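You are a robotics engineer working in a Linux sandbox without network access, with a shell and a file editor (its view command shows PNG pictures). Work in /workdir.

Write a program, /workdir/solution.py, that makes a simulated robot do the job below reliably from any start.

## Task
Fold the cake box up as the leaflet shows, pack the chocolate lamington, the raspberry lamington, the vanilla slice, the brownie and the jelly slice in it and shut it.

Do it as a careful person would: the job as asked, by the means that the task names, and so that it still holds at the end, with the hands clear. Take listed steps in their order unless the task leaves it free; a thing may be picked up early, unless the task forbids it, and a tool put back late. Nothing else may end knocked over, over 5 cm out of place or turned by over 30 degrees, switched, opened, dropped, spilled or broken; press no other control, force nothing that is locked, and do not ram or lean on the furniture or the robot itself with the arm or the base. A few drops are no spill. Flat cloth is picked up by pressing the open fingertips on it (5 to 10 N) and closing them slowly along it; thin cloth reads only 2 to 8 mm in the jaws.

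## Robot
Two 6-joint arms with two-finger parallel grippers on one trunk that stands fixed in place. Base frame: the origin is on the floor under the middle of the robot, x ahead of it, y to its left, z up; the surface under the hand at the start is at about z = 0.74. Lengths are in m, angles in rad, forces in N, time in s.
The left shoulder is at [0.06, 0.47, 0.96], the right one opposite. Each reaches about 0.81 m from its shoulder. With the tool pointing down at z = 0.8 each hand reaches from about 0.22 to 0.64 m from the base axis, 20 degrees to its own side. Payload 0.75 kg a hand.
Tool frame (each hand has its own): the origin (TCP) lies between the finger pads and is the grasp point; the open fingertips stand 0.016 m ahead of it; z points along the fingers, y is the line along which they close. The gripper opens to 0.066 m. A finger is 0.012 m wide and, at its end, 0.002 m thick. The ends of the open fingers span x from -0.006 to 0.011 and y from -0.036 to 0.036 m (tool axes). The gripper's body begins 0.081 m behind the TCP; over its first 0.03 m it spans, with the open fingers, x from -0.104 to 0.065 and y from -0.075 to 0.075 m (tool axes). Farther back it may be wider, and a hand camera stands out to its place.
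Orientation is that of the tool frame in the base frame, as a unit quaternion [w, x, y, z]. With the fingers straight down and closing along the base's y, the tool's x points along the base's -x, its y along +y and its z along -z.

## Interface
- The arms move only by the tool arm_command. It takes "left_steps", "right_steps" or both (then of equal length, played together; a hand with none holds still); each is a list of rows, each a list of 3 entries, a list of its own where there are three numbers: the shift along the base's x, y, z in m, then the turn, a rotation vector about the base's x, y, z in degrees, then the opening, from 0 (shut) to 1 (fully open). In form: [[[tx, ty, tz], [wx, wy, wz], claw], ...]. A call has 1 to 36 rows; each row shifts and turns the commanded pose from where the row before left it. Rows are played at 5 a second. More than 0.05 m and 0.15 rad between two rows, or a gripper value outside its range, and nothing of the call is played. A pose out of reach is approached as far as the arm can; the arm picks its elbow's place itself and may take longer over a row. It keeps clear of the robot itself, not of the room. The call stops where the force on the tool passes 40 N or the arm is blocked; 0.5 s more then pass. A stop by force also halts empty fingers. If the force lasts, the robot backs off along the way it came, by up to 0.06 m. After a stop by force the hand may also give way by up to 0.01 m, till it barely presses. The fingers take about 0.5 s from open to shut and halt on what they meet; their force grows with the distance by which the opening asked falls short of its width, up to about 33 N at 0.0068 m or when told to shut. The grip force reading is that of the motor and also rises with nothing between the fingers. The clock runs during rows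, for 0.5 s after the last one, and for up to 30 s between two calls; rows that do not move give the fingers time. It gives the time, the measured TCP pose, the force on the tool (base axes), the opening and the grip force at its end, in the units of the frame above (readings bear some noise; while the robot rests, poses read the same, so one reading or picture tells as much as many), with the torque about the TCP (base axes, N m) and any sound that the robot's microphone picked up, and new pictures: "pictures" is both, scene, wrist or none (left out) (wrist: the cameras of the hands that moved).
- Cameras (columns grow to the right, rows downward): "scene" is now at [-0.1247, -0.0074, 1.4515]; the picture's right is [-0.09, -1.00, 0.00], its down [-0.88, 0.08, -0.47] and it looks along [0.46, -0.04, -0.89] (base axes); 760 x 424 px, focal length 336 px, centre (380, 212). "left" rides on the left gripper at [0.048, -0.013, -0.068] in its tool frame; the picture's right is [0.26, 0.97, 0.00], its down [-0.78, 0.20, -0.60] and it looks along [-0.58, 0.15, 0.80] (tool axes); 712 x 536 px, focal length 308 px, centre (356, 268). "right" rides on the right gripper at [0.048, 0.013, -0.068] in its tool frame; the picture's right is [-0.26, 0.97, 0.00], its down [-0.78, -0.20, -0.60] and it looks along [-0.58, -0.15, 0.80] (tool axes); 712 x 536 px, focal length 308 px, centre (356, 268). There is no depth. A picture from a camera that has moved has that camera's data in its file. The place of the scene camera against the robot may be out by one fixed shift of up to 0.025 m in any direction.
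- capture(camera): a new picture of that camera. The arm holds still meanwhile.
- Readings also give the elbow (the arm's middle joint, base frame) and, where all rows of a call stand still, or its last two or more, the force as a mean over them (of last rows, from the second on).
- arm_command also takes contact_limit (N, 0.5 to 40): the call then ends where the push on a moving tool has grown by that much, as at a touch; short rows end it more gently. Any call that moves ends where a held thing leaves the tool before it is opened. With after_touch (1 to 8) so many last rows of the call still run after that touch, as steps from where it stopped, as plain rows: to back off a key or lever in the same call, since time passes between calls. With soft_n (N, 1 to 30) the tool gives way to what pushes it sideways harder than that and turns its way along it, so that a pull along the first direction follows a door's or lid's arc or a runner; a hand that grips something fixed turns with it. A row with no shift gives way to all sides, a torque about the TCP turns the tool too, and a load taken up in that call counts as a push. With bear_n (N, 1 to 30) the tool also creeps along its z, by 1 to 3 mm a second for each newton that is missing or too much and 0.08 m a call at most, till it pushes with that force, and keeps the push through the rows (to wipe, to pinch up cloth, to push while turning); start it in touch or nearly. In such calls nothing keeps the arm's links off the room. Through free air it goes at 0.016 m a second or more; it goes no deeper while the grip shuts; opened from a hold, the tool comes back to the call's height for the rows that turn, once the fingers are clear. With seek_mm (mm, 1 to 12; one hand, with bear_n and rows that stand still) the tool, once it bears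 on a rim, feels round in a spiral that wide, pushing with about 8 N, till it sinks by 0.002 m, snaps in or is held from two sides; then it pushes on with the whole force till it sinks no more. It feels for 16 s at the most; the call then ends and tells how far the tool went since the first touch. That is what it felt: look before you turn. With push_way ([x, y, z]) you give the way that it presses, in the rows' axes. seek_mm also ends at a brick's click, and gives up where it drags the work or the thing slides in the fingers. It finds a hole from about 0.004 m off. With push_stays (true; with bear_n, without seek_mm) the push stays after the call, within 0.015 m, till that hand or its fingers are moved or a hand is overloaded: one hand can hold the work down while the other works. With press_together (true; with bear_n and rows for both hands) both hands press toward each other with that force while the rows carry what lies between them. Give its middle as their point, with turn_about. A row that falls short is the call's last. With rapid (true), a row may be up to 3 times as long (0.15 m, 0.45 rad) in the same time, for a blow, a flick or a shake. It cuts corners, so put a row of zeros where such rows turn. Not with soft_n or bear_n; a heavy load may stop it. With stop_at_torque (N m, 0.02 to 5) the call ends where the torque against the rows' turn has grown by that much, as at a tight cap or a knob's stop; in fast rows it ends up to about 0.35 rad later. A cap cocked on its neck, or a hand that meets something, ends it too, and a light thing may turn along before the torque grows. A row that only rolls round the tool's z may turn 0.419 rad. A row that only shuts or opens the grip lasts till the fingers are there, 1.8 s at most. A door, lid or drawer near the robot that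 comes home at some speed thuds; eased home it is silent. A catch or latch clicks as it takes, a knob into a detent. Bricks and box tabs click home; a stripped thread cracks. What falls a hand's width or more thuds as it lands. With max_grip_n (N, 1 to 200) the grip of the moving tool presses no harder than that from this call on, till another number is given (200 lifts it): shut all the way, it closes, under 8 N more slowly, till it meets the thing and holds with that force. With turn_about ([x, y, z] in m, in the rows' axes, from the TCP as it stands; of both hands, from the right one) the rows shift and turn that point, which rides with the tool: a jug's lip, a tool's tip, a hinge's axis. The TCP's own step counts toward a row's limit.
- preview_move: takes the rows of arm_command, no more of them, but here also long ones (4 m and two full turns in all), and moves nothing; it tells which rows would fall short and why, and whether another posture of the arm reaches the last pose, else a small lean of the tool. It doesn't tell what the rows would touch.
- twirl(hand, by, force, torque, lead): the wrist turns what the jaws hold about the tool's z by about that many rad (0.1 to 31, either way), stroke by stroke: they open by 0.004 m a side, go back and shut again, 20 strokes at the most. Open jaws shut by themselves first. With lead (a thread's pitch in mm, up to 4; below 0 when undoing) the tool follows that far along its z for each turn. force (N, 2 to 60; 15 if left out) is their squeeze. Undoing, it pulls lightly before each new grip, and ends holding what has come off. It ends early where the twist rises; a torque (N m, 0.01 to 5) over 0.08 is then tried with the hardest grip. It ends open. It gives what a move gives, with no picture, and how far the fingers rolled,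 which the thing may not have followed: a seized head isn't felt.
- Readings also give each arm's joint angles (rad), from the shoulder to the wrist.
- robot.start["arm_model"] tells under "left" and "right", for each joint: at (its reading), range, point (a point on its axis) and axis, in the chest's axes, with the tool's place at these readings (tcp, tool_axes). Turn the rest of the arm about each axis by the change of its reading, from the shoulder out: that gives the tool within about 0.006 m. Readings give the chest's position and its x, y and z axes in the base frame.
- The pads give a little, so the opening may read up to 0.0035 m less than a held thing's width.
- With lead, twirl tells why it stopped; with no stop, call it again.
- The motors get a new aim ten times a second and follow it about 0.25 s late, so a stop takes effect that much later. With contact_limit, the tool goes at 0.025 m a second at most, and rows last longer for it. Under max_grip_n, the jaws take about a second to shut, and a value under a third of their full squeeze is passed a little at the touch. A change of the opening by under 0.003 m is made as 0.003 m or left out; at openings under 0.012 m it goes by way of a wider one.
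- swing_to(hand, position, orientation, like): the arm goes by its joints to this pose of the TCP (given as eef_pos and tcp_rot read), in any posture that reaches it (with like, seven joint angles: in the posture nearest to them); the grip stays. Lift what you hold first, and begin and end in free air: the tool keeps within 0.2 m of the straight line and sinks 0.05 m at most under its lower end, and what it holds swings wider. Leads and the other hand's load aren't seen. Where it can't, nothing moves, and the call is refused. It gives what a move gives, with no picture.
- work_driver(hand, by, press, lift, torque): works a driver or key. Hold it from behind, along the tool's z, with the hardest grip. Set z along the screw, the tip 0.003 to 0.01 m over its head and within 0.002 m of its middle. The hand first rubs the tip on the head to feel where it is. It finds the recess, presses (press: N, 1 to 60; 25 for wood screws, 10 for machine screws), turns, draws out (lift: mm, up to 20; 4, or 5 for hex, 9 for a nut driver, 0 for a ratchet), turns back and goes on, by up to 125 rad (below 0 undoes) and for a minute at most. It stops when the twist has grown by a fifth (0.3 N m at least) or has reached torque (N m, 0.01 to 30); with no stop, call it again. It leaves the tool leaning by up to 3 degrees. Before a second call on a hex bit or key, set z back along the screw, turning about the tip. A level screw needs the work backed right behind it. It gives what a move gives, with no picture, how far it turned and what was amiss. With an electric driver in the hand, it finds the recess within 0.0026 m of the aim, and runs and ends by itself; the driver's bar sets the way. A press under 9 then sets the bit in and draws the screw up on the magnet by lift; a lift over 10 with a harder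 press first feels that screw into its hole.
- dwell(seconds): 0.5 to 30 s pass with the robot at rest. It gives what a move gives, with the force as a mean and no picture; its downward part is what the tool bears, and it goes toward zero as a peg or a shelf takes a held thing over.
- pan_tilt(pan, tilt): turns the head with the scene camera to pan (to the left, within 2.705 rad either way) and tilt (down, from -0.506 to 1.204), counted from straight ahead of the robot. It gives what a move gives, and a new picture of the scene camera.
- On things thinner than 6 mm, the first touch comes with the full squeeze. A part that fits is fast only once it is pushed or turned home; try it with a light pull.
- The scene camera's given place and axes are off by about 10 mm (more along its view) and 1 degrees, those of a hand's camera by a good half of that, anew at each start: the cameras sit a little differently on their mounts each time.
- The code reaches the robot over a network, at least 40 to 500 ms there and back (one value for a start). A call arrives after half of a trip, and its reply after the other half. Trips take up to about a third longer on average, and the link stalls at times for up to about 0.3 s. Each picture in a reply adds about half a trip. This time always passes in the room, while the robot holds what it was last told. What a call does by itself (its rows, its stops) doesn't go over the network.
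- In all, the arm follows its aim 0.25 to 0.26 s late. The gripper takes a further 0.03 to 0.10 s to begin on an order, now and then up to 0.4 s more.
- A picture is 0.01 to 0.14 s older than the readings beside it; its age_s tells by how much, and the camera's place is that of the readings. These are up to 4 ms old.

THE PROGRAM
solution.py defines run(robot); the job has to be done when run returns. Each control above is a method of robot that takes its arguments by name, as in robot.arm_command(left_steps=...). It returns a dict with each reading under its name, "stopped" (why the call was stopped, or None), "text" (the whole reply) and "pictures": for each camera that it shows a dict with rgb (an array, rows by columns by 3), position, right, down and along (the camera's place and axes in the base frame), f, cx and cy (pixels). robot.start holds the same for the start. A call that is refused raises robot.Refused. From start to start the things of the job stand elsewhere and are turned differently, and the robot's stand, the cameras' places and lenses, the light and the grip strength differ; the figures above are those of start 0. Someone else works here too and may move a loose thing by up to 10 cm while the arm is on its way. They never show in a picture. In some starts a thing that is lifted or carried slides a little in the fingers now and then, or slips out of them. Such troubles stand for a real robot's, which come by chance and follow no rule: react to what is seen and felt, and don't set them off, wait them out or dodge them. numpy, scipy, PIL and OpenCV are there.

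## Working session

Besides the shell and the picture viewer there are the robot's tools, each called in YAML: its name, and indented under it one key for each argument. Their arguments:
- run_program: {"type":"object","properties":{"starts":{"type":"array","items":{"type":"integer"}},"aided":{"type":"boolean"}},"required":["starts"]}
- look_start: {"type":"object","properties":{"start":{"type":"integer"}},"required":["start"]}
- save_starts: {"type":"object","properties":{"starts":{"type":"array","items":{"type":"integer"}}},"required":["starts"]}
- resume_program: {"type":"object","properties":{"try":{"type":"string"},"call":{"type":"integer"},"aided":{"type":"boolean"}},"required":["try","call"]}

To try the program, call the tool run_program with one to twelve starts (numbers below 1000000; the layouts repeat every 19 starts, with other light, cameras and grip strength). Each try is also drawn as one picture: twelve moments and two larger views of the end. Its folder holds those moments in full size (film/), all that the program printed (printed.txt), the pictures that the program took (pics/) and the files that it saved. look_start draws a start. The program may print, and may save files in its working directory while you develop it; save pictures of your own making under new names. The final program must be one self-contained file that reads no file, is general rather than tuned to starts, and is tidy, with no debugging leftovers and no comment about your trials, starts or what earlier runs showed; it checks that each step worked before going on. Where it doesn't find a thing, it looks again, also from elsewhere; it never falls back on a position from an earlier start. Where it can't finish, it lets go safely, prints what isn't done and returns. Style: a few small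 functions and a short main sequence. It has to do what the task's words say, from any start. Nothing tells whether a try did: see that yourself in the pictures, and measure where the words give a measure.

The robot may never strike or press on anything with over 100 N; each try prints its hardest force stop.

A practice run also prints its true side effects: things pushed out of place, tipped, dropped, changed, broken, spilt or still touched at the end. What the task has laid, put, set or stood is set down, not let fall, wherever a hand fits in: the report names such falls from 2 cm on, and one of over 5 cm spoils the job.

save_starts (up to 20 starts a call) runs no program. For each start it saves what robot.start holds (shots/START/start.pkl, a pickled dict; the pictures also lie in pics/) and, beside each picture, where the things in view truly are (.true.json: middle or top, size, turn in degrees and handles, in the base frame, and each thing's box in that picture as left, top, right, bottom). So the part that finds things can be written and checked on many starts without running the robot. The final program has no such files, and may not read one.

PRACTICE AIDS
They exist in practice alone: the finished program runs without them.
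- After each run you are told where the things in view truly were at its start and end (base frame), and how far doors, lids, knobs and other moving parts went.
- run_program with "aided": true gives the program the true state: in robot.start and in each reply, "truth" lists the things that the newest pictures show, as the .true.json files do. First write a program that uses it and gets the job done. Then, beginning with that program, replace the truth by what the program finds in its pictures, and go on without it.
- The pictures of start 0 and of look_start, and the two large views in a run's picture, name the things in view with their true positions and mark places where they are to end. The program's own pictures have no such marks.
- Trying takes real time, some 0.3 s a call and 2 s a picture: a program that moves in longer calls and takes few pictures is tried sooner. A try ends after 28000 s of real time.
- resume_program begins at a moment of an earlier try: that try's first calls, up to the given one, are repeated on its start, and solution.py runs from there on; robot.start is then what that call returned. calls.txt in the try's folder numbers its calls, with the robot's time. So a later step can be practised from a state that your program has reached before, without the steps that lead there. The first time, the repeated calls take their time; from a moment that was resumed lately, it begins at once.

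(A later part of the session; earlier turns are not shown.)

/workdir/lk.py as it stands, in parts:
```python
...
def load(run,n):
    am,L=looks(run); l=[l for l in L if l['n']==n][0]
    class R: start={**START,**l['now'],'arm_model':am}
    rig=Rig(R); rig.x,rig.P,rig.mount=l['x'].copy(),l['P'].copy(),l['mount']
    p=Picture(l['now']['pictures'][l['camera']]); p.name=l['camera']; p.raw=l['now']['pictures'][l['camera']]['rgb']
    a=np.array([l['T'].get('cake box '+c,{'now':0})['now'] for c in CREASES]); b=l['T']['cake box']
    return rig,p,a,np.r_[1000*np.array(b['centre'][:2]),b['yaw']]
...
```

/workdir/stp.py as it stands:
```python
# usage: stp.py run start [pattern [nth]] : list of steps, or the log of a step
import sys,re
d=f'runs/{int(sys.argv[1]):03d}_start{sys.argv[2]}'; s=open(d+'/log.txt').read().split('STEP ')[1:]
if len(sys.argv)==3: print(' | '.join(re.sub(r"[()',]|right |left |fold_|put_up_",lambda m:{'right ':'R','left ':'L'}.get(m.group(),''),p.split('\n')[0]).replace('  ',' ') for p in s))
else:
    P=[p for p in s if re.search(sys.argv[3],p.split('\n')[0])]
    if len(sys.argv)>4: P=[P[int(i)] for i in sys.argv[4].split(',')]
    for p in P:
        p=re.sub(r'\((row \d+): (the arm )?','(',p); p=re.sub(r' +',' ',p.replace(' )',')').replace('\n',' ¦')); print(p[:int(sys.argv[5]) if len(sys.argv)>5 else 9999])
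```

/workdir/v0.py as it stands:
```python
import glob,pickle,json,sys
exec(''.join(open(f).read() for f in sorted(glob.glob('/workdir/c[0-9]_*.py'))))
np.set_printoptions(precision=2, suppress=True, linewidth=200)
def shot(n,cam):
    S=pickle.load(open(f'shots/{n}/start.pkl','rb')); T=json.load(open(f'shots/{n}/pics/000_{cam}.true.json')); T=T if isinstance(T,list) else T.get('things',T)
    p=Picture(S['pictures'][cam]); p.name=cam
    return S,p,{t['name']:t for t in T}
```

```bash
cd /workdir; python3 stp.py 60 5 side 0 4500; echo; python3 stp.py 60 13 side 0,1 3000
```

```text
put_up_side ('right side',) 6 ¦arrange [465.3 293.5] -> [355. 270.] 8 ['right front ear', 0] 10 ¦ <8 s0.98 b-7,9 y2> <9 l0.95 b-6,6 y2> [17](-0,0,3 w66 g0 F4,1,20 b-6,6,-1 y2) [18](-100,-48,3 w66 g0 F7,-0,2 b-84,-32,-1 y-3) [19](-101,-48,3 w65 g0 F-6,7,19 b-84,-32,-1 y-3) [20](-98,-52,3 w65 g0 F-5,7,15 b-82,-35,-1 y-3) <22 s0.96 b-5,4 y1> <23 l0.98 b-6,3 y1>arranged [ 26.7 9.2 0. -0. 0. -28. ] ¦ <25 s0.96 b-6,3 y1> <26 l0.96 b-7,2 y1> [33](-2,0,1 w66 g0 F3,-0,18 b-7,2,-1 y1) [34](-25,-12,2 w66 g0 F7,1,4 b-23,-5,-1 y2) [35](-25,-13,2 w65 g0 F-9,7,21 b-23,-5,-1 y2) [36](-24,-15,2 w65 g0 F-8,9,23 b-21,-6,-1 y1) <38 s0.96 b-7,3 y1> <39 l0.97 b-7,3 y1>arranged [ 11.6 5.1 0. -0. 0. -27.9] ¦ <41 s0.97 b-7,2 y1> <42 l0.96 b-7,4 y1> [49](1,0,1 w66 g0 F2,-0,22 b-7,4,-1 y1) [50](-7,-8,1 w66 g0 F5,-1,8 b-7,4,-1 y1) [51](-7,-7,1 w66 g0 F6,-1,18 b-7,4,-1 y1) [52](-7,-7,1 w65 g0 F7,-2,17 b-7,4,-1 y1) <54 s0.97 b-7,4 y1> <55 l0.94 b-7,4 y1>arranged [ 11.3 4.2 0. -0. 0. -27.9] ¦ <57 s0.97 b-7,3 y1> <58 l0.96 b-8,5 y1> <63 l0.91 b-7,5 y1>pinch [69](62,-4,-1 w65 g0 F-1,2,29 b-7,5,0 y1) L3.7 T-0.86 n 1 [71](62,-4,-1 w65 g0 F1,3,28 b-7,5,0 y1) L2.3 T-0.02 ¦ [72](61,-4,-1 w64 g5 F0,3,28 b-7,4,0 y1) [73](21,-3,15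 w22 g0 F-6,3,16 b-7,1,0 y1)judge 232:3 237:-0 187:15 ¦ <77 s0.98 l0.96 b-8,5 y2> <79 s0.97 b-8,5 y2> <80 l0.96 b-8,5 y2> <85 l0.91 b-8,5 y2>pinch [92](63,-6,-1 w65 g0 F-1,1,29 b-8,5,0 y2) L4.1 T-0.84 n 2 [95](63,-6,-1 w65 g0 F1,5,26 b-8,5,0 y2) L2.3 T0.06 ¦ [96](59,-6,-1 w61 g4 F0,2,25 b-8,4,0 y2) [97](49,-4,34 w60 g5 F-3,-3,25 b-8,4,0 y2 RFE=35)judge 228:11 238:7 235:13 ¦ <101 s0.98 l0.95 b-8,5 y1 RFE=12~7> <103 s0.98 b-8,4 y1 RFE=12~7> <104 l0.96 b-8,5 y1>edge [111](27,-129,3 w66 g0 F-2,1,0 b-8,5,0 y1 RFE=12) [112](28,-130,3 w46 g23 F2,-2,1 b-8,5,0 y1) [113](17,-133,30 w46 g24 F2,-1,3 b-14,0,2 y3 RS=51) [115](27,-133,21 w46 g23 F-5,3,1 b-5,4,3 y0 RS=26 RFE=8)judge 163:25,6 142:20,7 154:15,7 162:35,3 ¦ <119 s0.97 l0.96 b-8,4 y1 RS=26~25 RFE=9~6> <121 s0.98 b-7,5 y1> <122 l0.94 b-7,5 y2>fold d22 [129](41,0,-1 w55 g0 F10,-2,-4 b-8,6,0 y2) [130](33,-2,11 w17 g30 F-9,2,14 b-14,6,-1 y1 RS=34 RFE=9) [131] left OOR: row 21 (can't take that pose from this posture; short by 0.004 m and 0.035 rad) ¦ [131](-11,-1,34 w2 g30 F5,-0,-3 b-7,2,1 y2 RS=118 FW=-4) [133] left OOR: row 1 (can't take that pose from this posture; short by 0.007 m and 0.105 rad) ¦ [133](-12,-2,36 w2 g30 F3,-1,-2 b-6,2,2 y1)judge 182:74 179:71 177:68 62:22 ¦ <137 s0.97 l0.99 b-8,4 y0 RS=70~74 RFE=9~8> ¦

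put_up_side ('right side',) 6 ¦arrange [423.5 326.4] -> [385. 360.] 32 ['right front ear', 0] 10 ¦ <8 s0.98 b7,-2 y-1> <9 l0.96 b6,3 y-1> [16](-1,2,1 w66 g0 F5,-1,17 b6,3,-1 y-1) [17](-49,23,1 w66 g0 F6,-3,6 b-13,19,-1 y-1) [18](-50,24,1 w66 g0 F-1,-6,16 b-13,19,-1 y-1) [19](-50,24,1 w66 g0 F-8,-8,23 b-13,19,-1 y-1) <21 s0.97 b5,3 y-1> <22 l0.96 b5,2 y-1>arranged [ 25.2 -15.9 -0. 0. -0. -46.1] ¦ <24 s0.98 b5,3 y-1> <25 l0.95 b5,3 y-1> [31](-1,-0,1 w66 g0 F5,0,18 b5,3,-1 y-1) [32](-31,4,2 w66 g0 F5,-3,9 b-19,8,-1 y-1) [33](-31,5,1 w66 g0 F-3,-4,19 b-19,9,-1 y-1) [34](-30,5,2 w66 g0 F-8,-6,22 b-19,9,-1 y-1) <36 s0.98 b5,2 y-1> <37 l0.96 b5,2 y-1>arranged [ 3.4 -3.7 -0. 0. -0. -45.9] ¦ <39 s0.98 b5,2 y-1> <40 l0.97 b5,2 y-1> [46](-1,0,0 w66 g0 F7,0,18 b5,2,-1 y-1) [47](-12,0,1 w66 g0 F-2,-1,16 b-1,2,-1 y-1) [48](-12,-0,1 w66 g0 F-17,-1,34 b-1,2,-1 y-1) [49](-6,1,1 w66 g0 F-18,-1,34 b5,3,-1 y-1) <51 s0.98 b5,2 y-0> <52 l0.97 b5,2 y-0>arranged [ 3.6 -2.8 -0. 0. -0. -45.6] ¦ <54 s0.98 b5,2 y-0> <55 l0.96 b6,1 y-0> <60 l0.93 b6,1 y-0>pinch [67](61,-6,-1 w65 g0 F-2,2,24 b6,1,0 y-0) L3.5 T-0.74 n 0 [68](61,-6,-2 w65 g0 F-1,6,26 b6,1,0 y-0) L2.4 T-0.03 ¦ [69](61,-6,-1 w64 g6 F-1,4,26 b6,0,0 y-1) [70](50,-5,33 w58 g4 F-1,5,21 b6,0,0 y-1 RFE=34)judge 369:11 352:9 352:15 ¦ <74 s0.99 l0.95 b7,0 y-1 RFE=12~11> <76 s0.98 b6,-0 y-1> <77 l0.94 b6,1 y-1>edge [85](28,-127,3 w66 g0 F5,-1,-4 b6,1,0 y-1 RFE=12) [86](28,-127,3 w46 g23 F4,-2,-0 b7,1,0 y-1) [87](18,-128,31 w46 g23 F1,-1,3 b6,-3,4 y1 RS=52 LS=2 RFE=14) [89](30,-126,23 w46 g22 F-4,2,2 b17,7,5 y-3 RS=27 RFE=9)judge 280:26,9 259:21,10 227:13,11 274:35,8 ¦ <93 s0.99 l0.97 b7,2 y-1 RS=27~26 RFE=10~9> <95 s0.98 b8,2 y-1> <96 l0.94 b6,2 y-1>fold d23 [102](41,0,-1 w55 g0 F9,-0,-3 b6,2,0 y-1) [103](33,-0,11 w18 g33 F-12,0,20 b4,1,-1 y-1 RS=40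) [104](-21,-1,22 w3 g33 F2,0,4 b5,0,1 y-2 RS=139 RFE=-3 RBE=-4) [106] left OOR: row 6 (can't take that pose from this posture; short by 0.003 m and 0.052 rad) ¦ [106](-13,1,28 w2 g33 F-2,-1,-2 b6,3,1 y-2 RS=119 RBE=-6) [108] left OOR: row 3 (joint 6 at its end (1 is at the shoulder); short by 0.016 m and 0.017 rad) ¦judge 231:85 221:81 188:49 178:15 ¦ <110 s0.98 l0.93 b5,2 y-1 RS=86~85 RFE=-2~9 RBE=-6~0> ¦
put_up_side ('left side',) 110 ¦arrange [393.4 365.2] -> [430. 360.] 16 ['left front ear', 0] 3 ¦ [111] left OOR: row 1 (joint 6 at its end (1 is at the shoulder); short by 0.027 m and 0.0 rad) ¦ [112] left OOR: row 1 (joint 6 at its end (1 is at the shoulder); short by 0.022 m and 0.0 rad) ¦ [113] left OOR: row 1 (joint 6 at its end (1 is at the shoulder); short by 0.019 m and 0.0 rad) ¦
```

```bash
cd /workdir; cat > stq.py <<'E'
import pickle,sys,numpy as np
np.set_printoptions(precision=0,suppress=True,linewidth=200)
S=pickle.load(open(f'runs/{int(sys.argv[1]):03d}_start{sys.argv[2]}/states.pkl','rb')); h=sys.argv[3]
for n in map(int,sys.argv[4:]):
    s=pickle.loads(S[n]); print(n,np.degrees(s['now'][h+'_joint angles']),1000*np.array(s['now'][h+'_eef_pos'])-[0,0,740])
print(np.degrees(s['now']['arm_model'][h]['range']).T)
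E
python3 stq.py 60 13 left 103 104 106 108 110 111 113; python3 stq.py 60 5 left 130 131 133 137;  python3 stp.py 60 5 ear 0,1 1500; python3 stp.py 60 1 side 0,1,2,3 | grep -oE "(STEP|put_up|judge|arrange|pinch|edge|fold d)[^¦]*" | cut -c1-260
```

```text
103 [ 19.  47.   0.  74.  -3.  69. -88.] [516. 321.  29.]
104 [ 21.  34.   0. 141.  -1. -54. -91.] [447. 321.  33.]
106 [  20.   23.    0.  127.   23.   -2. -116.] [465. 328.  44.]
108 [  20.   17.    0.  130.   37.   -1. -129.] [456. 330.  71.]
110 [  20.   17.    0.  130.   37.   -1. -129.] [456. 330.  71.]
111 [  20.   17.    0.  130.   40.   -1. -133.] [456. 330.  74.]
113 [  20.   14.    0.  131.   47.   -1. -139.] [456. 330.  89.]
[[-175. -104.    0.    2. -175. -105. -175.]
 [ 175.   70.    0.  178.  175.  126.  175.]]
130 [ 30.  47.   0.  73.   2.  73. -86.] [467. 230.  33.]
131 [ 34.  22.   0. 125. -69.   8. -13.] [426. 252.  49.]
133 [ 35.  22.   0. 126. -80.   8.  -2.] [426. 251.  52.]
137 [ 36.  11.   0. 132. -47.  11. -35.] [397. 261.  93.]
[[-175. -104.    0.    2. -175. -105. -175.]
 [ 175.   70.    0.  178.  175.  126.  175.]]
fold_ear ('right front ear',) 232 ¦arrange [423.2 274.2] -> [385. 360.] 0 [1] 10 ¦ <234 s0.97 b-4,9 y2 LBE=-2~12> <235 l0.92 b-4,9 y2 LBE=-2~10>shove [240](-126,89,33 w2 g30 F0,-1,2 b-44,93,1 y-1) <243 s0.97 b-8,9 y1 LBE=-2~10> <244 l0.94 b-8,9 y1 LBE=-2~10>arranged [-2.4 -3.2 0. -0. -0. -0.2] ¦ <247 s0.97 b-8,9 y1 LBE=-2~10> <248 l0.96 b-8,9 y1 LBE=-2~10>ear [256](60,-111,5 w66 g0 F1,4,25 b-8,9,0 y1 LS=85 RFE=2) [257](50,-108,6 w45 g0 F9,-3,9 b-7,8,0 y1 RFE=5) [258](40,-96,9 w38 g0 F-4,7,23 b-7,8,0 y1) [259](42,-88,13 w59 g0 F1,1,12 b-8,6,0 y1)judge 221:82 243:64 238:52 253:38 272:9 276:2 ¦ <263 s0.97 l0.97 b-8,8 y2 RS=57~59 LS=85~86 RFE=5~2 LBE=-2~9 RW=0~4> ¦
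fold_ear ('right front ear',) 263 ¦arrange [381.9 354.8] -> [381.9 354.8] -1 [1] 10 ¦ <265 s0.97 b-8,8 y2 LBE=-2~9> <266 l0.96 b-8,8 y1 LBE=-2~9>ear [272](61,-112,5 w66 g0 F2,4,25 b-6,8,0 y1 RFE=2) [273](51,-109,6 w45 g0 F9,-1,10 b-6,7,0 y2) [274](41,-97,9 w37 g0 F-3,7,25 b-6,7,0 y2) [275](43,-89,13 w59 g0 F1,0,11 b-6,5,0 y1)judge 218:82 216:70 227:51 232:35 252:13 269:0 ¦ <279 s0.97 l0.96 b-8,9 y2 RS=57~59 LS=85~86 LBE=-2~9 RW=0~4> ¦
put_up_side ('right side',) 6 
arrange [424.5 366.9] -> [415. 360.] 24 ['right front ear', 0] 9 
arranged [ 7.4 8.8 0. 0. -0. -16.3] 
arranged [ 4.8 9.6 0. 0. 0. -16.3] 
arranged [ 3.6 9.9 0. 0. 0. -16.4] 
pinch [65](61,-5,-2 w66 g0 F-2,-1,24 b0,0,0 y1) L4.8 T-0.86 n 2 [68](61,-5,-2 w66 g0 F5,8,25 b0,0,0 y1) L2.6 T0.77 
judge 74:14 67:12 65:16 
edge [85](28,-127,2 w66 g0 F5,-2,10 b13,-7,0 y3 RFE=0) [86](29,-126,2 w0 g22 F8,-3,8 b-3,-1,0 y1) [87](9,-125,10 w0 g22 F0,-1,3 b-12,6,0 y-1 RFE=6) [89](11,-124,1 w0 g22 F-9,7,19 b-10,4,0 y-0 RFE=-0)judge 93:4,9 78:1,8 75:-2,8 -62:36,11 
put_up_side ('right side',) 93 
arrange [372. 392.6] -> [385. 330.] 8 ['right front ear', 0] 3 
arranged [ 8.9 14.8 0. 0. 0. -5.5] 
arranged [ 3.1 8.9 0. 0. 0. -5.9] 
arranged [ 2.9 9.1 0. 0. 0. -5.9] 
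pinch [153](59,-6,-2 w66 g0 F-3,0,26 b1,-0,0 y1) L4.8 T-0.81 n 2 [156](59,-6,-2 w66 g0 F3,7,26 b1,-0,0 y1) L2.7 T0.12 
judge 45:18 16:8 42:19 
edge [173](26,-126,2 w66 g0 F-8,3,3 b12,-7,0 y2 RFE=0) [174](28,-125,2 w0 g26 F-5,3,2 b3,-4,0 y1) [175](13,-118,9 w0 g25 F1,-1,3 b-4,4,0 y-0 RFE=7) [177](17,-117,1 w0 g25 F-10,8,23 b-2,2,0 y1 RFE=-0)judge 91:5,11 92:1,10 109:-1,9 -48:37,14 
put_up_side ('right side',) 181 
arrange [353.7 360.6] -> [400. 360.] 24 ['right front ear', 0] 8 
arranged [-20.6 -3.4 0. 0. 0. -23.3] 
arranged [ 5.3 -2.1 0. 0. 0. -21. ] 
arranged [ -4.6 0.4 0. 0. 0. -20.6] 
edge [233](27,-128,3 w66 g0 F-2,2,2 b3,1,0 y1) [234](27,-128,3 w46 g23 F-5,2,2 b4,1,0 y1) [235](16,-130,28 w46 g23 F0,-1,2 b-0,1,3 y2 RS=51 RFE=1) [237](29,-127,21 w46 g23 F-5,3,2 b8,5,5 y1 RS=25)judge -180:32,10 -206:23,10 -253:7,10 -173:42,10 
put_up_side ('right side',) 245 
arrange [379.4 367.8] -> [355. 210.] 8 ['right front ear', 0] -23 
arranged [ 3.1 14.6 0. -0. 0. 1.3] 
arranged [ 1.9 4.5 0. -0. 0. 1.1] 
fold d26 [285](39,1,0 w55 g0 F8,-5,-2 b2,-2,0 y1) [286](28,-3,9 w21 g33 F-9,7,18 b-4,-1,-1 y-1 RS=34) [287](-21,-5,22 w3 g33 F-0,-2,9 b5,0,-1 y-0 RS=140 RFE=-5 RBE=-5) [289](2,-3,30 w2 g33 F-5,4,9 b5,2,0 y-1 RS=90 RFE=-2 RBE=-9)judge 139:86 133:85 49:72 -38:18
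```

```bash
cd /workdir; python3 stp.py 60 1 side 0 | sed 's/.*pinch/pinch/' | cut -c1-900; ls runs/060_start1/see_0[5-9]* | xargs -n1 basename | tr '\n' ' '; cat > sv.py <<'E'
# usage: sv.py run start n... : montage of overlays
import cv2,sys,glob,numpy as np
d=f'runs/{int(sys.argv[1]):03d}_start{sys.argv[2]}/'; a=[]
for n in sys.argv[3:]:
    f=glob.glob(d+f'see_{int(n):03d}_*')[0]; i=cv2.imread(f)
    if 'scene' in f: i=i[20:420,0:530]
    i=cv2.resize(i,(600,452)); cv2.putText(i,n,(5,25),0,.8,(0,255,255),2); a.append(i)
if len(a)%2: a.append(a[0]*0)
cv2.imwrite('a.png',np.vstack([np.hstack(a[i:i+2]) for i in range(0,len(a),2)]))
E
python3 sv.py 60 1 73 74 76 77; sed -n '78,86p' runs/060_start1/calls.txt | cut -c1-200; python3 stq.py 60 1 left 77 78 79 80 81 82 83 84 85
```

```text
pinch [65](61,-5,-2 w66 g0 F-2,-1,24 b0,0,0 y1) L4.8 T-0.86 n 2 [68](61,-5,-2 w66 g0 F5,8,25 b0,0,0 y1) L2.6 T0.77 ¦ [69](59,-5,-2 w63 g8 F2,5,25 b0,0,0 y1) [70](48,-5,33 w61 g7 F-1,4,23 b0,0,0 y1 RFE=37) [71] left OOR: row 1 (can't take that pose from this posture; short by 0.0 m and 0.07 rad) ¦judge 74:14 67:12 65:16 ¦ <74 s0.79 l0.94 b-1,0 y1 RFE=14~14> <76 s0.78 b-1,-0 y1 RFE=10~14> <77 l0.88 b-1,-1 y1>edge [85](28,-127,2 w66 g0 F5,-2,10 b13,-7,0 y3 RFE=0) [86](29,-126,2 w0 g22 F8,-3,8 b-3,-1,0 y1) [87](9,-125,10 w0 g22 F0,-1,3 b-12,6,0 y-1 RFE=6) [89](11,-124,1 w0 g22 F-9,7,19 b-10,4,0 y-0 RFE=-0)judge 93:4,9 78:1,8 75:-2,8 -62:36,11 ¦ <93 s0.88 l0.92 b0,0 y1 RS=0~4 RFE=6~9> ¦
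see_050_scene.jpg see_051_left.jpg see_053_scene.jpg see_054_left.jpg see_059_left.jpg see_073_scene.jpg see_074_left.jpg see_076_scene.jpg see_077_left.jpg see_092_scene.jpg see_093_left.jpg see_095_scene.jpg see_096_left.jpg 78 112.2 s arm_command
79 113.5 s arm_command
80 114.7 s arm_command
81 115.7 s arm_command
82 117.0 s arm_command
83 118.0 s arm_command
84 118.9 s arm_command
85 119.8 s arm_command
86 122.5 s arm_command
77 [ 23.  44.   0.  80.   2.  56. -61.] [517. 266.  27.]
78 [ 23.  45.   0.  80.   2.  54. -61.] [522. 264.  19.]
79 [ 23.  47.   0.  76.   1.  57. -61.] [532. 265.  20.]
80 [ 23.  47.   0.  76.  -0.  56. -60.] [536. 268.  19.]
81 [ 23.  47.   0.  76.   1.  55. -61.] [535. 267.  20.]
82 [ 23.  47.   0.  76.   1.  55. -61.] [538. 265.  18.]
83 [ 23.  47.   0.  75.   1.  55. -60.] [540. 264.  18.]
84 [ 23.  48.   0.  74.   0.  56. -60.] [539. 264.  19.]
85 [ 23.  48.   0.  74.   0.  56. -60.] [539. 264.  19.]
[[-175. -104.    0.    2. -175. -105. -175.]
 [ 175.   70.    0.  178.  175.  126.  175.]]
```

View /workdir/a.png

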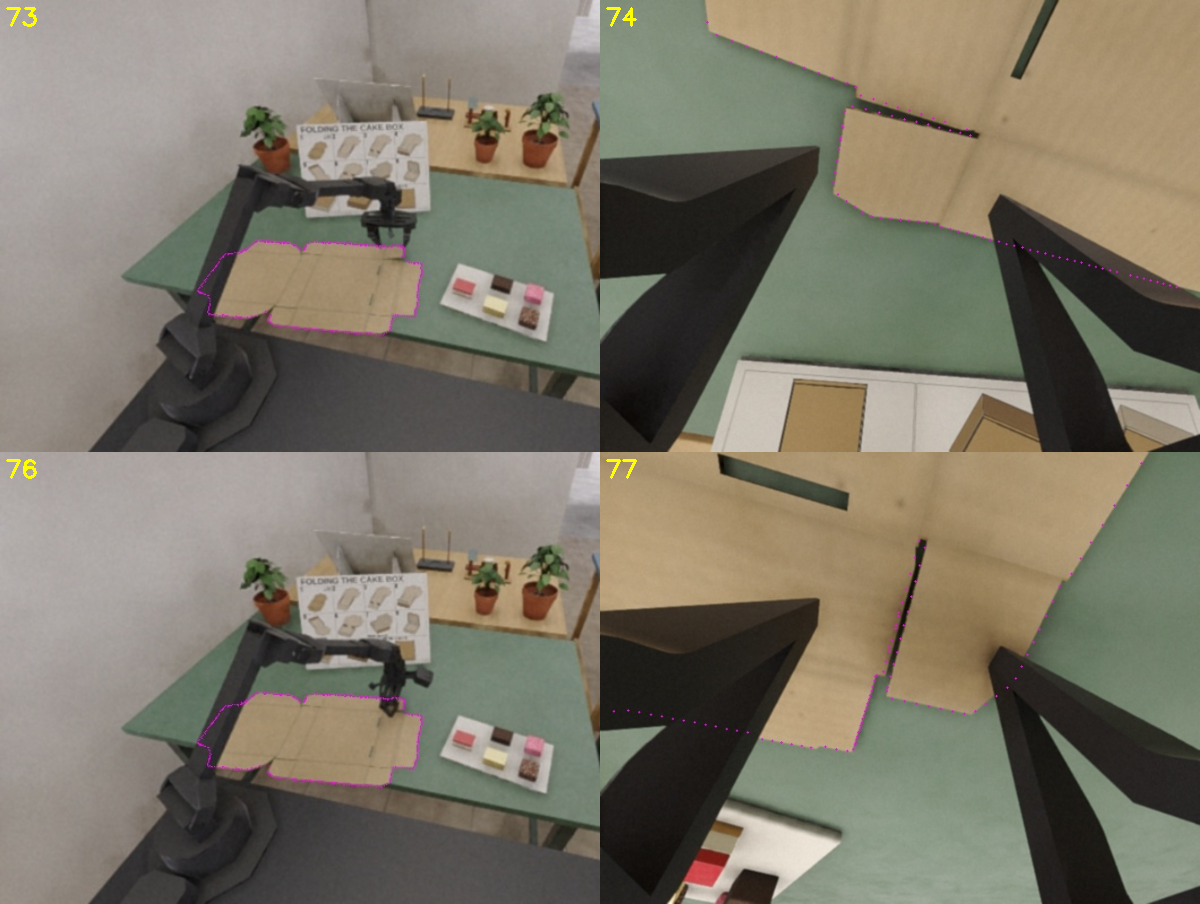

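```bash
cd /workdir; F='s/ [A-Z]{2,3}=-?[0-9]+~-?[0-9]+//g'; python3 stp.py 60 10 'pack|ready' | sed -E "$F"; echo; python3 stp.py 60 1 'pack|ready' 0,2,3,5,6,8,9 1100 | sed -E "$F"; echo; python3 stp.py 60 1 shut 0,1 900
```

```text
make_ready () 487 ¦ <489 s0.96 b-0,8 y1>arrange [407.1 325.4] -> [340. 180.] 0 [0, 45] 9 ¦ <491 s0.96 b-0,8 y1> <492 l0.98 b-0,8 y1>shove [497](49,-139,33 w2 g33 F0,-1,2 b-40,-146,0 y10 BW=23) <500 s0.98 b2,5 y1> <501 l0.99 b2,5 y1>arranged [ 3.4 2.1 -0. 0. -0. 0.1] ¦ ¦
pack ('chocolate lamington',) 501 ¦pack chocolate lamington right (90, 24) 0 4.2 [310.4 144. 3. ] <504 r0.99 b-1,2 y0>spot [12.6 3.5 1.2]spot [1.3 0.1 0.5] [521](116,-345,21 w39 g6 F-8,-4,2 b-1,2,-1 y0) <524 s0.97 b-1,2 y0> <525 r0.98 b-2,0 y0> [525](-41,-46,76 w38 g4 F-6,-12,1 b-2,0,-1 y0) [528](-36,-40,75 w38 g4 F3,4,-4 b-2,0,-1 y0) [531](-34,-41,23 w38 g4 F-6,-12,1 b-2,0,-1 y0) [533](-34,-39,15 w38 g4 F1,1,2 b-2,0,-1 y0) <539 s0.97 b-2,1 y0> ¦
pack ('chocolate lamington',) 539 ¦pack chocolate lamington left (90, 30) 0 4.0 [314.8 147.9 3. ] [540] stopped in row 25 (left hand): the force on the tool passed its limit at 40 N (the readings are from after the stop); th ¦ <547 s0.97 b-2,1 y0> ¦
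pack ('chocolate lamington',) 547 ¦pack chocolate lamington left (270, 35) -90 -2.2 [350.1 11.1 10. ] <554 s0.97 b-2,1 y0>

make_ready () 669 ¦ <671 s0.98 b7,2 y0>arrange [410.2 327.5] -> [370. 150.] 0 [0, 45] 10 ¦ <673 s0.97 b7,2 y0> <674 l0.97 b7,2 y0>shove [681](75,-167,33 w2 g33 F-7,6,5 b-10,-175,-1 y7 RS=90 BW=24) <684 s0.91 b7,-0 y0> <685 l0.96 b7,0 y0>arranged [ 0.6 5. -0. -0. -0. -0.5] ¦ ¦
pack ('raspberry lamington',) 717 ¦pack raspberry lamington right (90, 35) 0 2.0 [402.7 116.5 3. ] spot [10.9 2.8 -0.5] <728 s0.92 b8,0 y0> ¦
pack ('raspberry lamington',) 728 ¦pack raspberry lamington right (90, 35) 0 2.0 [402.9 116.6 3. ] spot [12.3 0.3 -0.2]spot [ 0.8 -0.4 -0.2] [742](159,-343,21 w40 g6 F-1,-0,1 b8,0,-1 y0) <745 s0.92 b8,0 y0> <746 r0.99 b8,0 y0> [746](30,-42,77 w39 g4 F-8,-9,0 b8,0,-1 y0) [749](34,-37,74 w39 g3 F9,12,-3 b8,0,-1 y0) [752](32,-38,21 w39 g3 F10,11,-5 b8,0,-1 y0) [754](33,-35,19 w39 g4 F-6,-8,7 b8,0,-1 y0) ¦
pack ('vanilla slice',) 791 ¦pack vanilla slice left (180, 35) -180 1.1 [491.1 -7.6 10. ] spot [-2.6 -3.2 -4.8] <801 s0.90 b8,0 y-0> ¦
pack ('brownie',) 801 ¦pack brownie right (270, 24) 0 4.2 [492.7 -8.3 10. ] spot [ 9.5 2.3 -1.4]spot [-1.4 -1. 0.1] [815](144,-253,20 w34 g2 F5,1,2 b8,0,-1 y-0) <818 s0.91 b8,1 y-0> <819 r0.83 b7,-0 y-0> [819](121,-155,81 w34 g2 F-10,-8,-0 b7,-0,-1 y-0) [822](124,-156,74 w34 g2 F9,8,-1 b7,-0,-1 y-0) [825](125,-156,28 w34 g2 F12,9,-4 b7,-0,-1 y-0) [827](124,-154,19 w34 g2 F-9,-6,1 b7,-0,-1 y-0) ¦
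pack ('jelly slice',) 863 ¦pack jelly slice left (270, -12) 0 4.6 [319.5 177.4 3. ] spot [ 3.1 -4.7 2. ]spot [-0.8 -0.5 -0.1] [880](70,-180,16 w33 g6 F-7,9,2 b12,-2,-1 y-0) <883 s0.89 b9,-1 y-0> <884 l0.96 b9,-1 y-0> [884](-54,30,86 w32 g5 F4,-6,-4 b9,-1,-1 y-0) [886](-50,26,69 w32 g5 F-3,4,1 b9,-1,-1 y-0) [889](-52,27,18 w32 g5 F3,-3,-4 b9,-1,-1 y-0) [891](-50,27,9 w32 g5 F-2,3,6 b7,-1,-1 y-1) ¦
pack ('jelly slice',) 895 ¦pack jelly slice left (270, 0) 0 4.1 [322.1 177. 3. ] <901 s0.88 b4,-1 y-2> ¦ choco [-31.3 -32.7 17.5] 181 est err [4.5 0.2] ¦ raspb [ 31.8 -34.4 17.5] 1 est err [0.6 2.4] ¦ vanil [ 4.3 32.3 16.5] 6 est err [-8. -0.5] ¦ brown [47.4 32.5 15.5] 181 est err [-1.4 0.5] ¦ jelly [-50.6 28.4 16.5] 182 est err [-4.8 0.4] ¦ ¦

shut (45,) 901 ¦ <903 r0.97 b4,-1 y-2 LW=101~107>stop 45 [906](2,-102,40 w66 g0 F-3,-4,3 b4,-1,-1 y-2 LS=88 LID=-2) <908 l0.47 b4,-1 y-2 LW=101~107>ASTRAY ¦ <911 s0.89 b6,-1 y-1 LW=101~107> <913 l0.89 b7,-1 y-1 LW=101~107> ¦
shut (45,) 913 ¦ <916 r0.98 b6,-1 y-1 LW=101~107>stop 45 [919](-1,-102,38 w66 g0 F-3,-4,1 b6,-1,-1 y-1) <921 l0.46 b6,-1 y-1 LW=101~107>ASTRAY ¦ <924 s0.89 b6,-1 y-1 LW=101~107> <926 l0.89 b7,-1 y-1 LW=101~107> ¦
```

```bash
cd /workdir; python3 stp.py 60 15 'ready|shut' 0,1,3,4 2600
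```

```text
make_ready () 481 ¦ <483 s0.97 b-2,4 y0 FL=65~68 LW=100~104>arrange [414.4 329.2] -> [340. 60.] -8 [0, 55] 10 ¦ <485 s0.97 b-2,3 y0 FL=65~69 LW=100~105> <486 l0.95 b-2,4 y0 FL=65~69 LW=100~105>shove [492](57,-272,35 w2 g34 F-8,8,7 b-37,-267,-1 y-1 BW=21) <495 s0.98 b-2,-1 y-0 FL=65~68 LW=100~105> <496 l0.95 b-1,-1 y0 LW=100~105>arranged [ 5.6 9.8 0. 0. -0. -0. ] ¦ ¦
shut (55,) 650 ¦ <653 r0.98 b-3,3 y1 LW=100~105>stop 55 [656](-0,-101,38 w66 g0 F-3,-5,3 b-3,3,-1 y1) <658 l0.58 b-3,4 y1 LW=100~105>ASTRAY ¦ <661 s0.98 b3,4 y0 LW=100~105> <663 l0.95 b4,4 y0 LW=100~104> ¦
shut (55,) 676 ¦ <679 r0.98 b2,4 y0 LW=100~104>stop 55 [682](-0,-102,37 w66 g0 F-3,-4,2 b2,4,-1 y0) <684 l0.76 b2,4 y0 LW=100~104> [687](1,254,154 w66 g0 F0,0,-4 b4,2,-1 y0 LID=3) [688](-1,118,169 w66 g0 F-5,2,1 b4,2,-1 y0 LID=8) [689](1,90,121 w66 g0 F-1,2,2 b4,2,-1 y0 RBE=90 LBE=90 BW=90 LID=21) [690](1,83,78 w66 g0 F1,0,5 b4,2,-1 y0 LID=42) [692](1,76,60 w66 g0 F-4,1,4 b4,2,-1 y0 LID=60) <694 s0.99 b4,5 y0 RBE=90~85 LBE=90~86 LW=100~104> <695 r0.94 b3,5 y0 RBE=90~85 LBE=90~86 BW=90~87 LW=100~104> [ -0.0 -8.0 6.0 0.0 -1.0 1.0 696](-0,-109,128 w66 g0 F-3,-5,1 b3,5,-1 y0 LID=71) [ -0.0 -8.0 6.0 -1.0 1.0 2.0 697](1,-100,112 w66 g0 F-2,-4,3 b3,5,-1 y0 LID=72) [ 2.0 -4.0 6.0 0.0 -1.0 0.0 698](-0,-92,106 w66 g0 F-3,-5,2 b3,5,-1 y0) [ 6.0 1.0 4.0 3.0 -2.0 -0.0 699](-3,-85,102 w66 g0 F-2,-4,2 b2,3,-1 y0) [ 5.0 1.0 3.0 1.0 -1.0 -2.0 700](-1,-81,99 w66 g0 F-2,-8,3 b3,2,-1 y1 BW=87 LID=76 FL=72) [ 3.0 -0.0 2.0 -1.0 1.0 -0.0 701](1,-81,93 w66 g0 F-3,-8,5 b6,3,0 y1 LID=79) [ -1.0 -2.0 -0.0 -3.0 -1.0 -3.0 702](3,-80,87 w66 g0 F-1,-8,4 b9,6,0 y1 LID=81) [ -3.0 -1.0 -1.0 -4.0 -1.0 -2.0 703](4,-82,78 w66 g0 F2,-4,5 b10,6,0 y0 LID=83 FL=68) [ -1.0 -1.0 -0.0 -2.0 -0.0 -4.0 704](2,-84,72 w66 g0 F1,-5,7 b8,5,0 y0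 FL=61) [ -1.0 -2.0 1.0 -3.0 -4.0 -7.0 705](2,-83,69 w66 g0 F1,-9,11 b8,7,0 y1 LID=86 FL=56) [ -2.0 -1.0 -2.0 -3.0 -3.0 -7.0 706](2,-85,66 w66 g0 F1,-8,13 b9,7,1 y0 FL=52) [ -1.0 2.0 -3.0 4.0 6.0 10.0 707](-3,-109,50 w66 g0 F2,3,-6 b8,5,-1 y0 BW=90 LID=82 FL=60)let [708](-1,-174,118 w66 g0 F3,5,-5 b8,5,-1 y0) [709](3,60,54 w60 g0 F-6,5,4 b9,-4,-1 y1) [711](11,160,171 w66 g0 F5,-1,-2 b10,-6,-1 y0 RBE=87 LBE=87 BW=53 LID=53 FL=57)judge 77:91,88,85 129:93,86,79 109:98,81,78 425:58,46,65 435:54,51,64 ¦ <713 s0.97 r0.94 b2,5 y1 RBE=87~85 LBE=87~86 BW=53~54 LID=53~51 FL=57~64 RW=101~99 LW=100~103> ¦
shut (55,) 713 ¦ <716 r0.97 b2,5 y1 FL=57~64>stop 55 [719](-0,-102,36 w66 g0 F-3,-5,3 b2,5,-1 y1) <721 l0.97 b3,5 y1> [724](1,101,179 w66 g0 F1,-0,2 b3,5,-1 y1) [725](4,21,120 w66 g0 F-4,6,5 b13,1,-1 y-0 LBE=121 BW=74 LID=68 RW=137 LW=137) [726](0,33,90 w65 g0 F2,-1,8 b13,1,-1 y-0 LBE=103 BW=72 LID=89 RW=164 LW=164) [727](2,77,86 w66 g0 F2,-1,1 b13,2,-1 y-0 RBE=107 LBE=106 BW=60 LID=80 RW=142 LW=142) [729](6,78,64 w66 g0 F-3,5,9 b19,-18,-1 y-0 RBE=130 LBE=129 BW=36 LID=106 RW=136 LW=137) <731 s0.69 b0,-21 y-45 RBE=130~84 LBE=129~85 BW=36~90 LID=106~65 RW=136~99 LW=137~103>ASTRAY ¦ <734 s0.61 b-14,-2 y-71 RBE=130~84 LBE=129~86 BW=35~89 LID=106~59 RW=136~99 LW=137~103> <736 s0.61 b-10,-14 y-69 RBE=130~85 LBE=129~86 BW=35~88 LID=106~58 RW=136~99 LW=137~103> <738 s0.62 b-5,-23 y-70 RBE=130~85 LBE=129~86 BW=35~88 LID=106~58 RW=136~99 LW=137~103> <740 s0.62 b-8,-14 y-70 RBE=130~85 LBE=129~86 BW=35~88 LID=106~58 RW=136~99 LW=137~103>
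```

```bash
cd /workdir; python3 - <<'E'
import cv2,glob,numpy as np
def P(d,cam,k):
    return sorted(glob.glob(f'runs/{d}/pics/*_{cam}.png'))[k]
print([f[-13:] for f in sorted(glob.glob('runs/060_start10/pics/*.png'))[-12:]])
fs=[glob.glob('runs/060_start10/see_539*')[0],P('060_start10','right',-3),glob.glob('runs/060_start1/see_908*')[0],glob.glob('runs/060_start15/see_695*')[0]]
a=[cv2.resize(cv2.imread(f)[:, :570] if 'scene' in f else cv2.imread(f),(600,452)) for f in fs]
cv2.imwrite('a.png',np.vstack([np.hstack(a[:2]),np.hstack(a[2:])]))
E
```

```text
['541_right.png', '546_right.png', '556_scene.png', '557_right.png', '569_right.png', '571_scene.png', '/577_left.png', '579_scene.png', '/584_left.png', '586_scene.png', '588_right.png', '/591_left.png']
```

View /workdir/a.png

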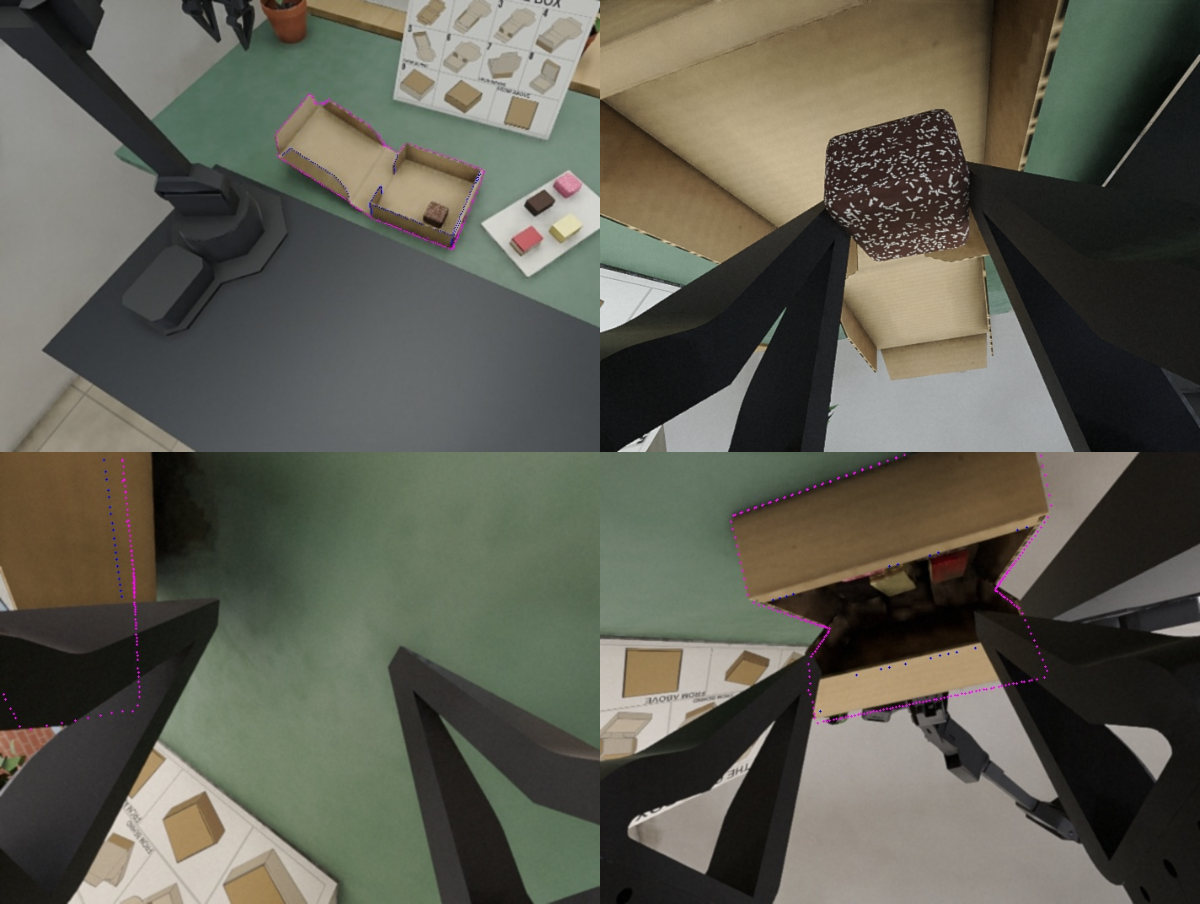

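```bash
cd /workdir; G='s/ [A-Z]{2,3}=-?[0-9]+~-?[0-9]+//g; s/<[^>]*>//g'; python3 stp.py 60 17 side 1,2 | sed -E "$G" | sed 's/.*pinch/pinch/' | cut -c1-1100; echo; python3 stp.py 60 18 side 0 | sed -E "$G" | sed 's/.*pinch/pinch/' | cut -c1-900;  echo; python3 stp.py 60 1 tip 0 | sed -E "$G"| cut -c1-1100; echo;  python3 stp.py 60 10 'tip|square' 0,1 | sed -E "$G"| cut -c1-1000; cat lk.py
```

```text
pinch [139](63,-1,-3 w65 g0 F-3,-3,24 b-5,2,0 y0 RS=87) L4.7 T-0.77 n 2 [142](64,-1,-3 w65 g0 F-3,-1,19 b-5,2,0 y0) L2.6 T0.11 ¦ [143](60,1,-3 w60 g8 F-3,0,24 b-5,3,0 y0) [144](51,2,30 w57 g9 F-3,-1,20 b-3,5,0 y1 LBE=34)judge 374:15 353:2 369:17 ¦   edge [156](26,-126,5 w66 g0 F-4,2,-4 b-4,3,0 y-0 LBE=12) [157](26,-126,6 w46 g23 F-4,2,-1 b-3,3,0 y-0) [158](9,-124,29 w46 g23 F5,-2,3 b-2,1,1 y-0 LS=52) [160](20,-123,25 w46 g23 F-5,2,-4 b-2,2,4 y1 LS=25)judge 346:15,8 333:14,7 326:11,8 344:17,7 ¦  ¦
put_up_side ('left side',) 164 ¦arrange [443.3 271.7] -> [443.3 271.7] 7 ['left back ear', 0] 10 ¦  edge [171](27,-127,2 w66 g0 F-2,0,1 b-3,3,0 y1) [172](28,-129,1 w42 g23 F-2,0,1 b-7,3,0 y1) [173](15,-128,25 w42 g23 F5,-1,4 b-6,2,3 y1 LS=77 LBE=10 BW=-3 LID=2) [175](25,-128,15 w42 g23 F-5,2,-3 b-7,3,1 y2 LS=52)judge 329:32,4 276:20,8 254:16,8 333:41,3 ¦   fold d30 [187](31,-1,6 w47 g0 F3,-3,4 b-4,2,0 y0 LS=43 BW=-0 LID=0) [188](11,3,16 w2 g32 F-6,2,6 b-8,1,-1 y1 LS=75) [189](-19,3,17 w3 g32 F10,-5,7 b2,-0,1 y0 LS=139 LFE=-6 LBE=-5) [191](1,1,24 w2 g33 F-3,5,-5 b-5,3,3 y0 LS=88 LFE=-1 LBE=-2)judge 349:85 341:80 255:56 201:49 ¦  ¦

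pinch [62](60,-4,-2 w65 g0 F-1,1,25 b9,4,0 y0) L5.0 T-0.81 n 3 [66](61,-4,-1 w66 g0 F5,7,26 b9,4,0 y0) L2.4 T0.87 ¦ [67](58,-4,-1 w63 g6 F2,4,25 b9,4,0 y0) [68](47,-4,34 w61 g6 F2,4,22 b9,4,0 y0 RFE=37)judge 255:12 246:9 246:14 ¦   edge [83](25,-126,1 w66 g0 F-5,3,1 b8,4,0 y0 RFE=13) [84](25,-126,1 w46 g22 F-4,2,3 b6,5,0 y0) [85](14,-124,25 w46 g21 F1,-1,3 b4,7,2 y0 RS=52 RFE=8) [87](20,-120,16 w46 g22 F-5,3,1 b5,15,4 y-1 RS=25)judge -54:27,13 -81:18,13 -105:11,14 -50:40,12 ¦ ASTRAY ¦ [92] heard: thud ¦   ¦

tip_over ('front wall', 87, 25) 404 ¦arrange [423.1 352.6] -> [415. 360.] 0 [0] 10 ¦  shove [414](87,-12,39 w5 g33 F4,-1,10 b-26,14,0 y-12 RS=53 LFE=83 RBE=-5)  arranged [-24.7 -1.6 0. -0. 0. 3.2] ¦  shove [427](118,-5,33 w2 g33 F-7,3,5 b34,2,-1 y-3 RS=90)  ASTRAY ¦   ¦

tip_over ('front wall', 87, 25) 224 ¦arrange [385.4 356.8] -> [385.4 356.8] -0 [0] 10 ¦  tip [233](-98,-85,47 w2 g33 F2,-1,5 b1,7,0 y1 LS=80 LFE=80) [234](-95,-97,51 w2 g33 F2,-1,-2 b-5,5,21 y2 LS=88 FW=10 BW=-3)push 12 [236](-95,-92,49 w2 g33 F1,2,23 b-4,5,13 y1 FW=8) [237](-95,-112,48 w2 g33 F-2,6,20 b-7,-5,42 y3 FW=26) [238](-96,-129,41 w2 g33 F-1,3,20 b-5,-27,71 y3 LS=86 LFE=84 FW=48) [239](-97,-141,29 w2 g33 F1,-2,17 b-4,-54,88 y3 LS=84 RFE=82 LFE=86 FW=67) [240] the left upper arm leant on something, up to 4 N ¦ [240](-101,-142,11 w2 g33 F-0,3,11 b-7,-79,96 y6 LS=82 RFE=90 LFE=90 FW=90) [242](-94,-84,50 w2 g33 F-1,3,13 b-4,13,7 y1 LS=91 RFE=78 LFE=88 FW=50)judge 370:51 372:51 215:19 174:3 ¦  ¦
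square ('right side',) 246 ¦  judge 432:87 ¦  ¦
import glob,pickle,sys
exec(open('v0.py').read()); RESUME=''; exec(open('dev.py').read())
START=pickle.load(open('shots/10/start.pkl','rb'))
_L={}
def looks(run):
    if run not in _L: _L[run]=pickle.load(open(glob.glob(f'runs/{run:03d}_*')[0]+'/looks.pkl','rb'))
    return _L[run]
def load(run,n):
    am,L=looks(run); l=[l for l in L if l['n']==n][0]
    class R: start={**START,**l['now'],'arm_model':am}
    rig=Rig(R); rig.x,rig.P,rig.mount=l['x'].copy(),l['P'].copy(),l['mount']
    p=Picture(l['now']['pictures'][l['camera']]); p.name=l['camera']; p.raw=l['now']['pictures'][l['camera']]['rgb']
    a=np.array([l['T'].get('cake box '+c,{'now':0})['now'] for c in CREASES]); b=l['T']['cake box']
    return rig,p,a,np.r_[1000*np.array(b['centre'][:2]),b['yaw']]
def sheet(ims,cols,sc=1.,out='a.png'):
    ims=[cv2.resize(i,None,fx=sc,fy=sc,interpolation=cv2.INTER_AREA) for i in ims]
    H=max(i.shape[0] for i in ims);W=max(i.shape[1] for i in ims)
    ims=[cv2.copyMakeBorder(i,0,H-i.shape[0],0,W-i.shape[1],0) for i in ims]; ims+=[ims[0]*0]*(-len(ims)%cols)
    cv2.imwrite(out,np.vstack([np.hstack(ims[i:i+cols]) for i in range(0,len(ims),cols)]))
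def draw(rig,p,x=None,label=''):
    im=np.ascontiguousarray(p.raw[...,::-1]); x=rig.x if x is None else x
    if p.name=='scene': im=cv2.resize(im,None,fx=2,fy=2,interpolation=cv2.INTER_CUBIC)
    _,P,uv,n,inner=p.edge_points(rig.camera(p,x),rig.frames(x))
    for u,i in zip(uv,inner): cv2.circle(im,tuple(np.round((u*2+.5) if p.name=='scene' else u).astype(int)),1 if p.name=='scene' else 2,(255,0,0) if i else (255,0,255),-1)
    if p.name!='scene': im=im[::-1,::-1].copy()
    else: im=im[150:686,250:962].copy()
    cv2.putText(im,label,(4,22),0,.7,(0,255,255),2); return im
```

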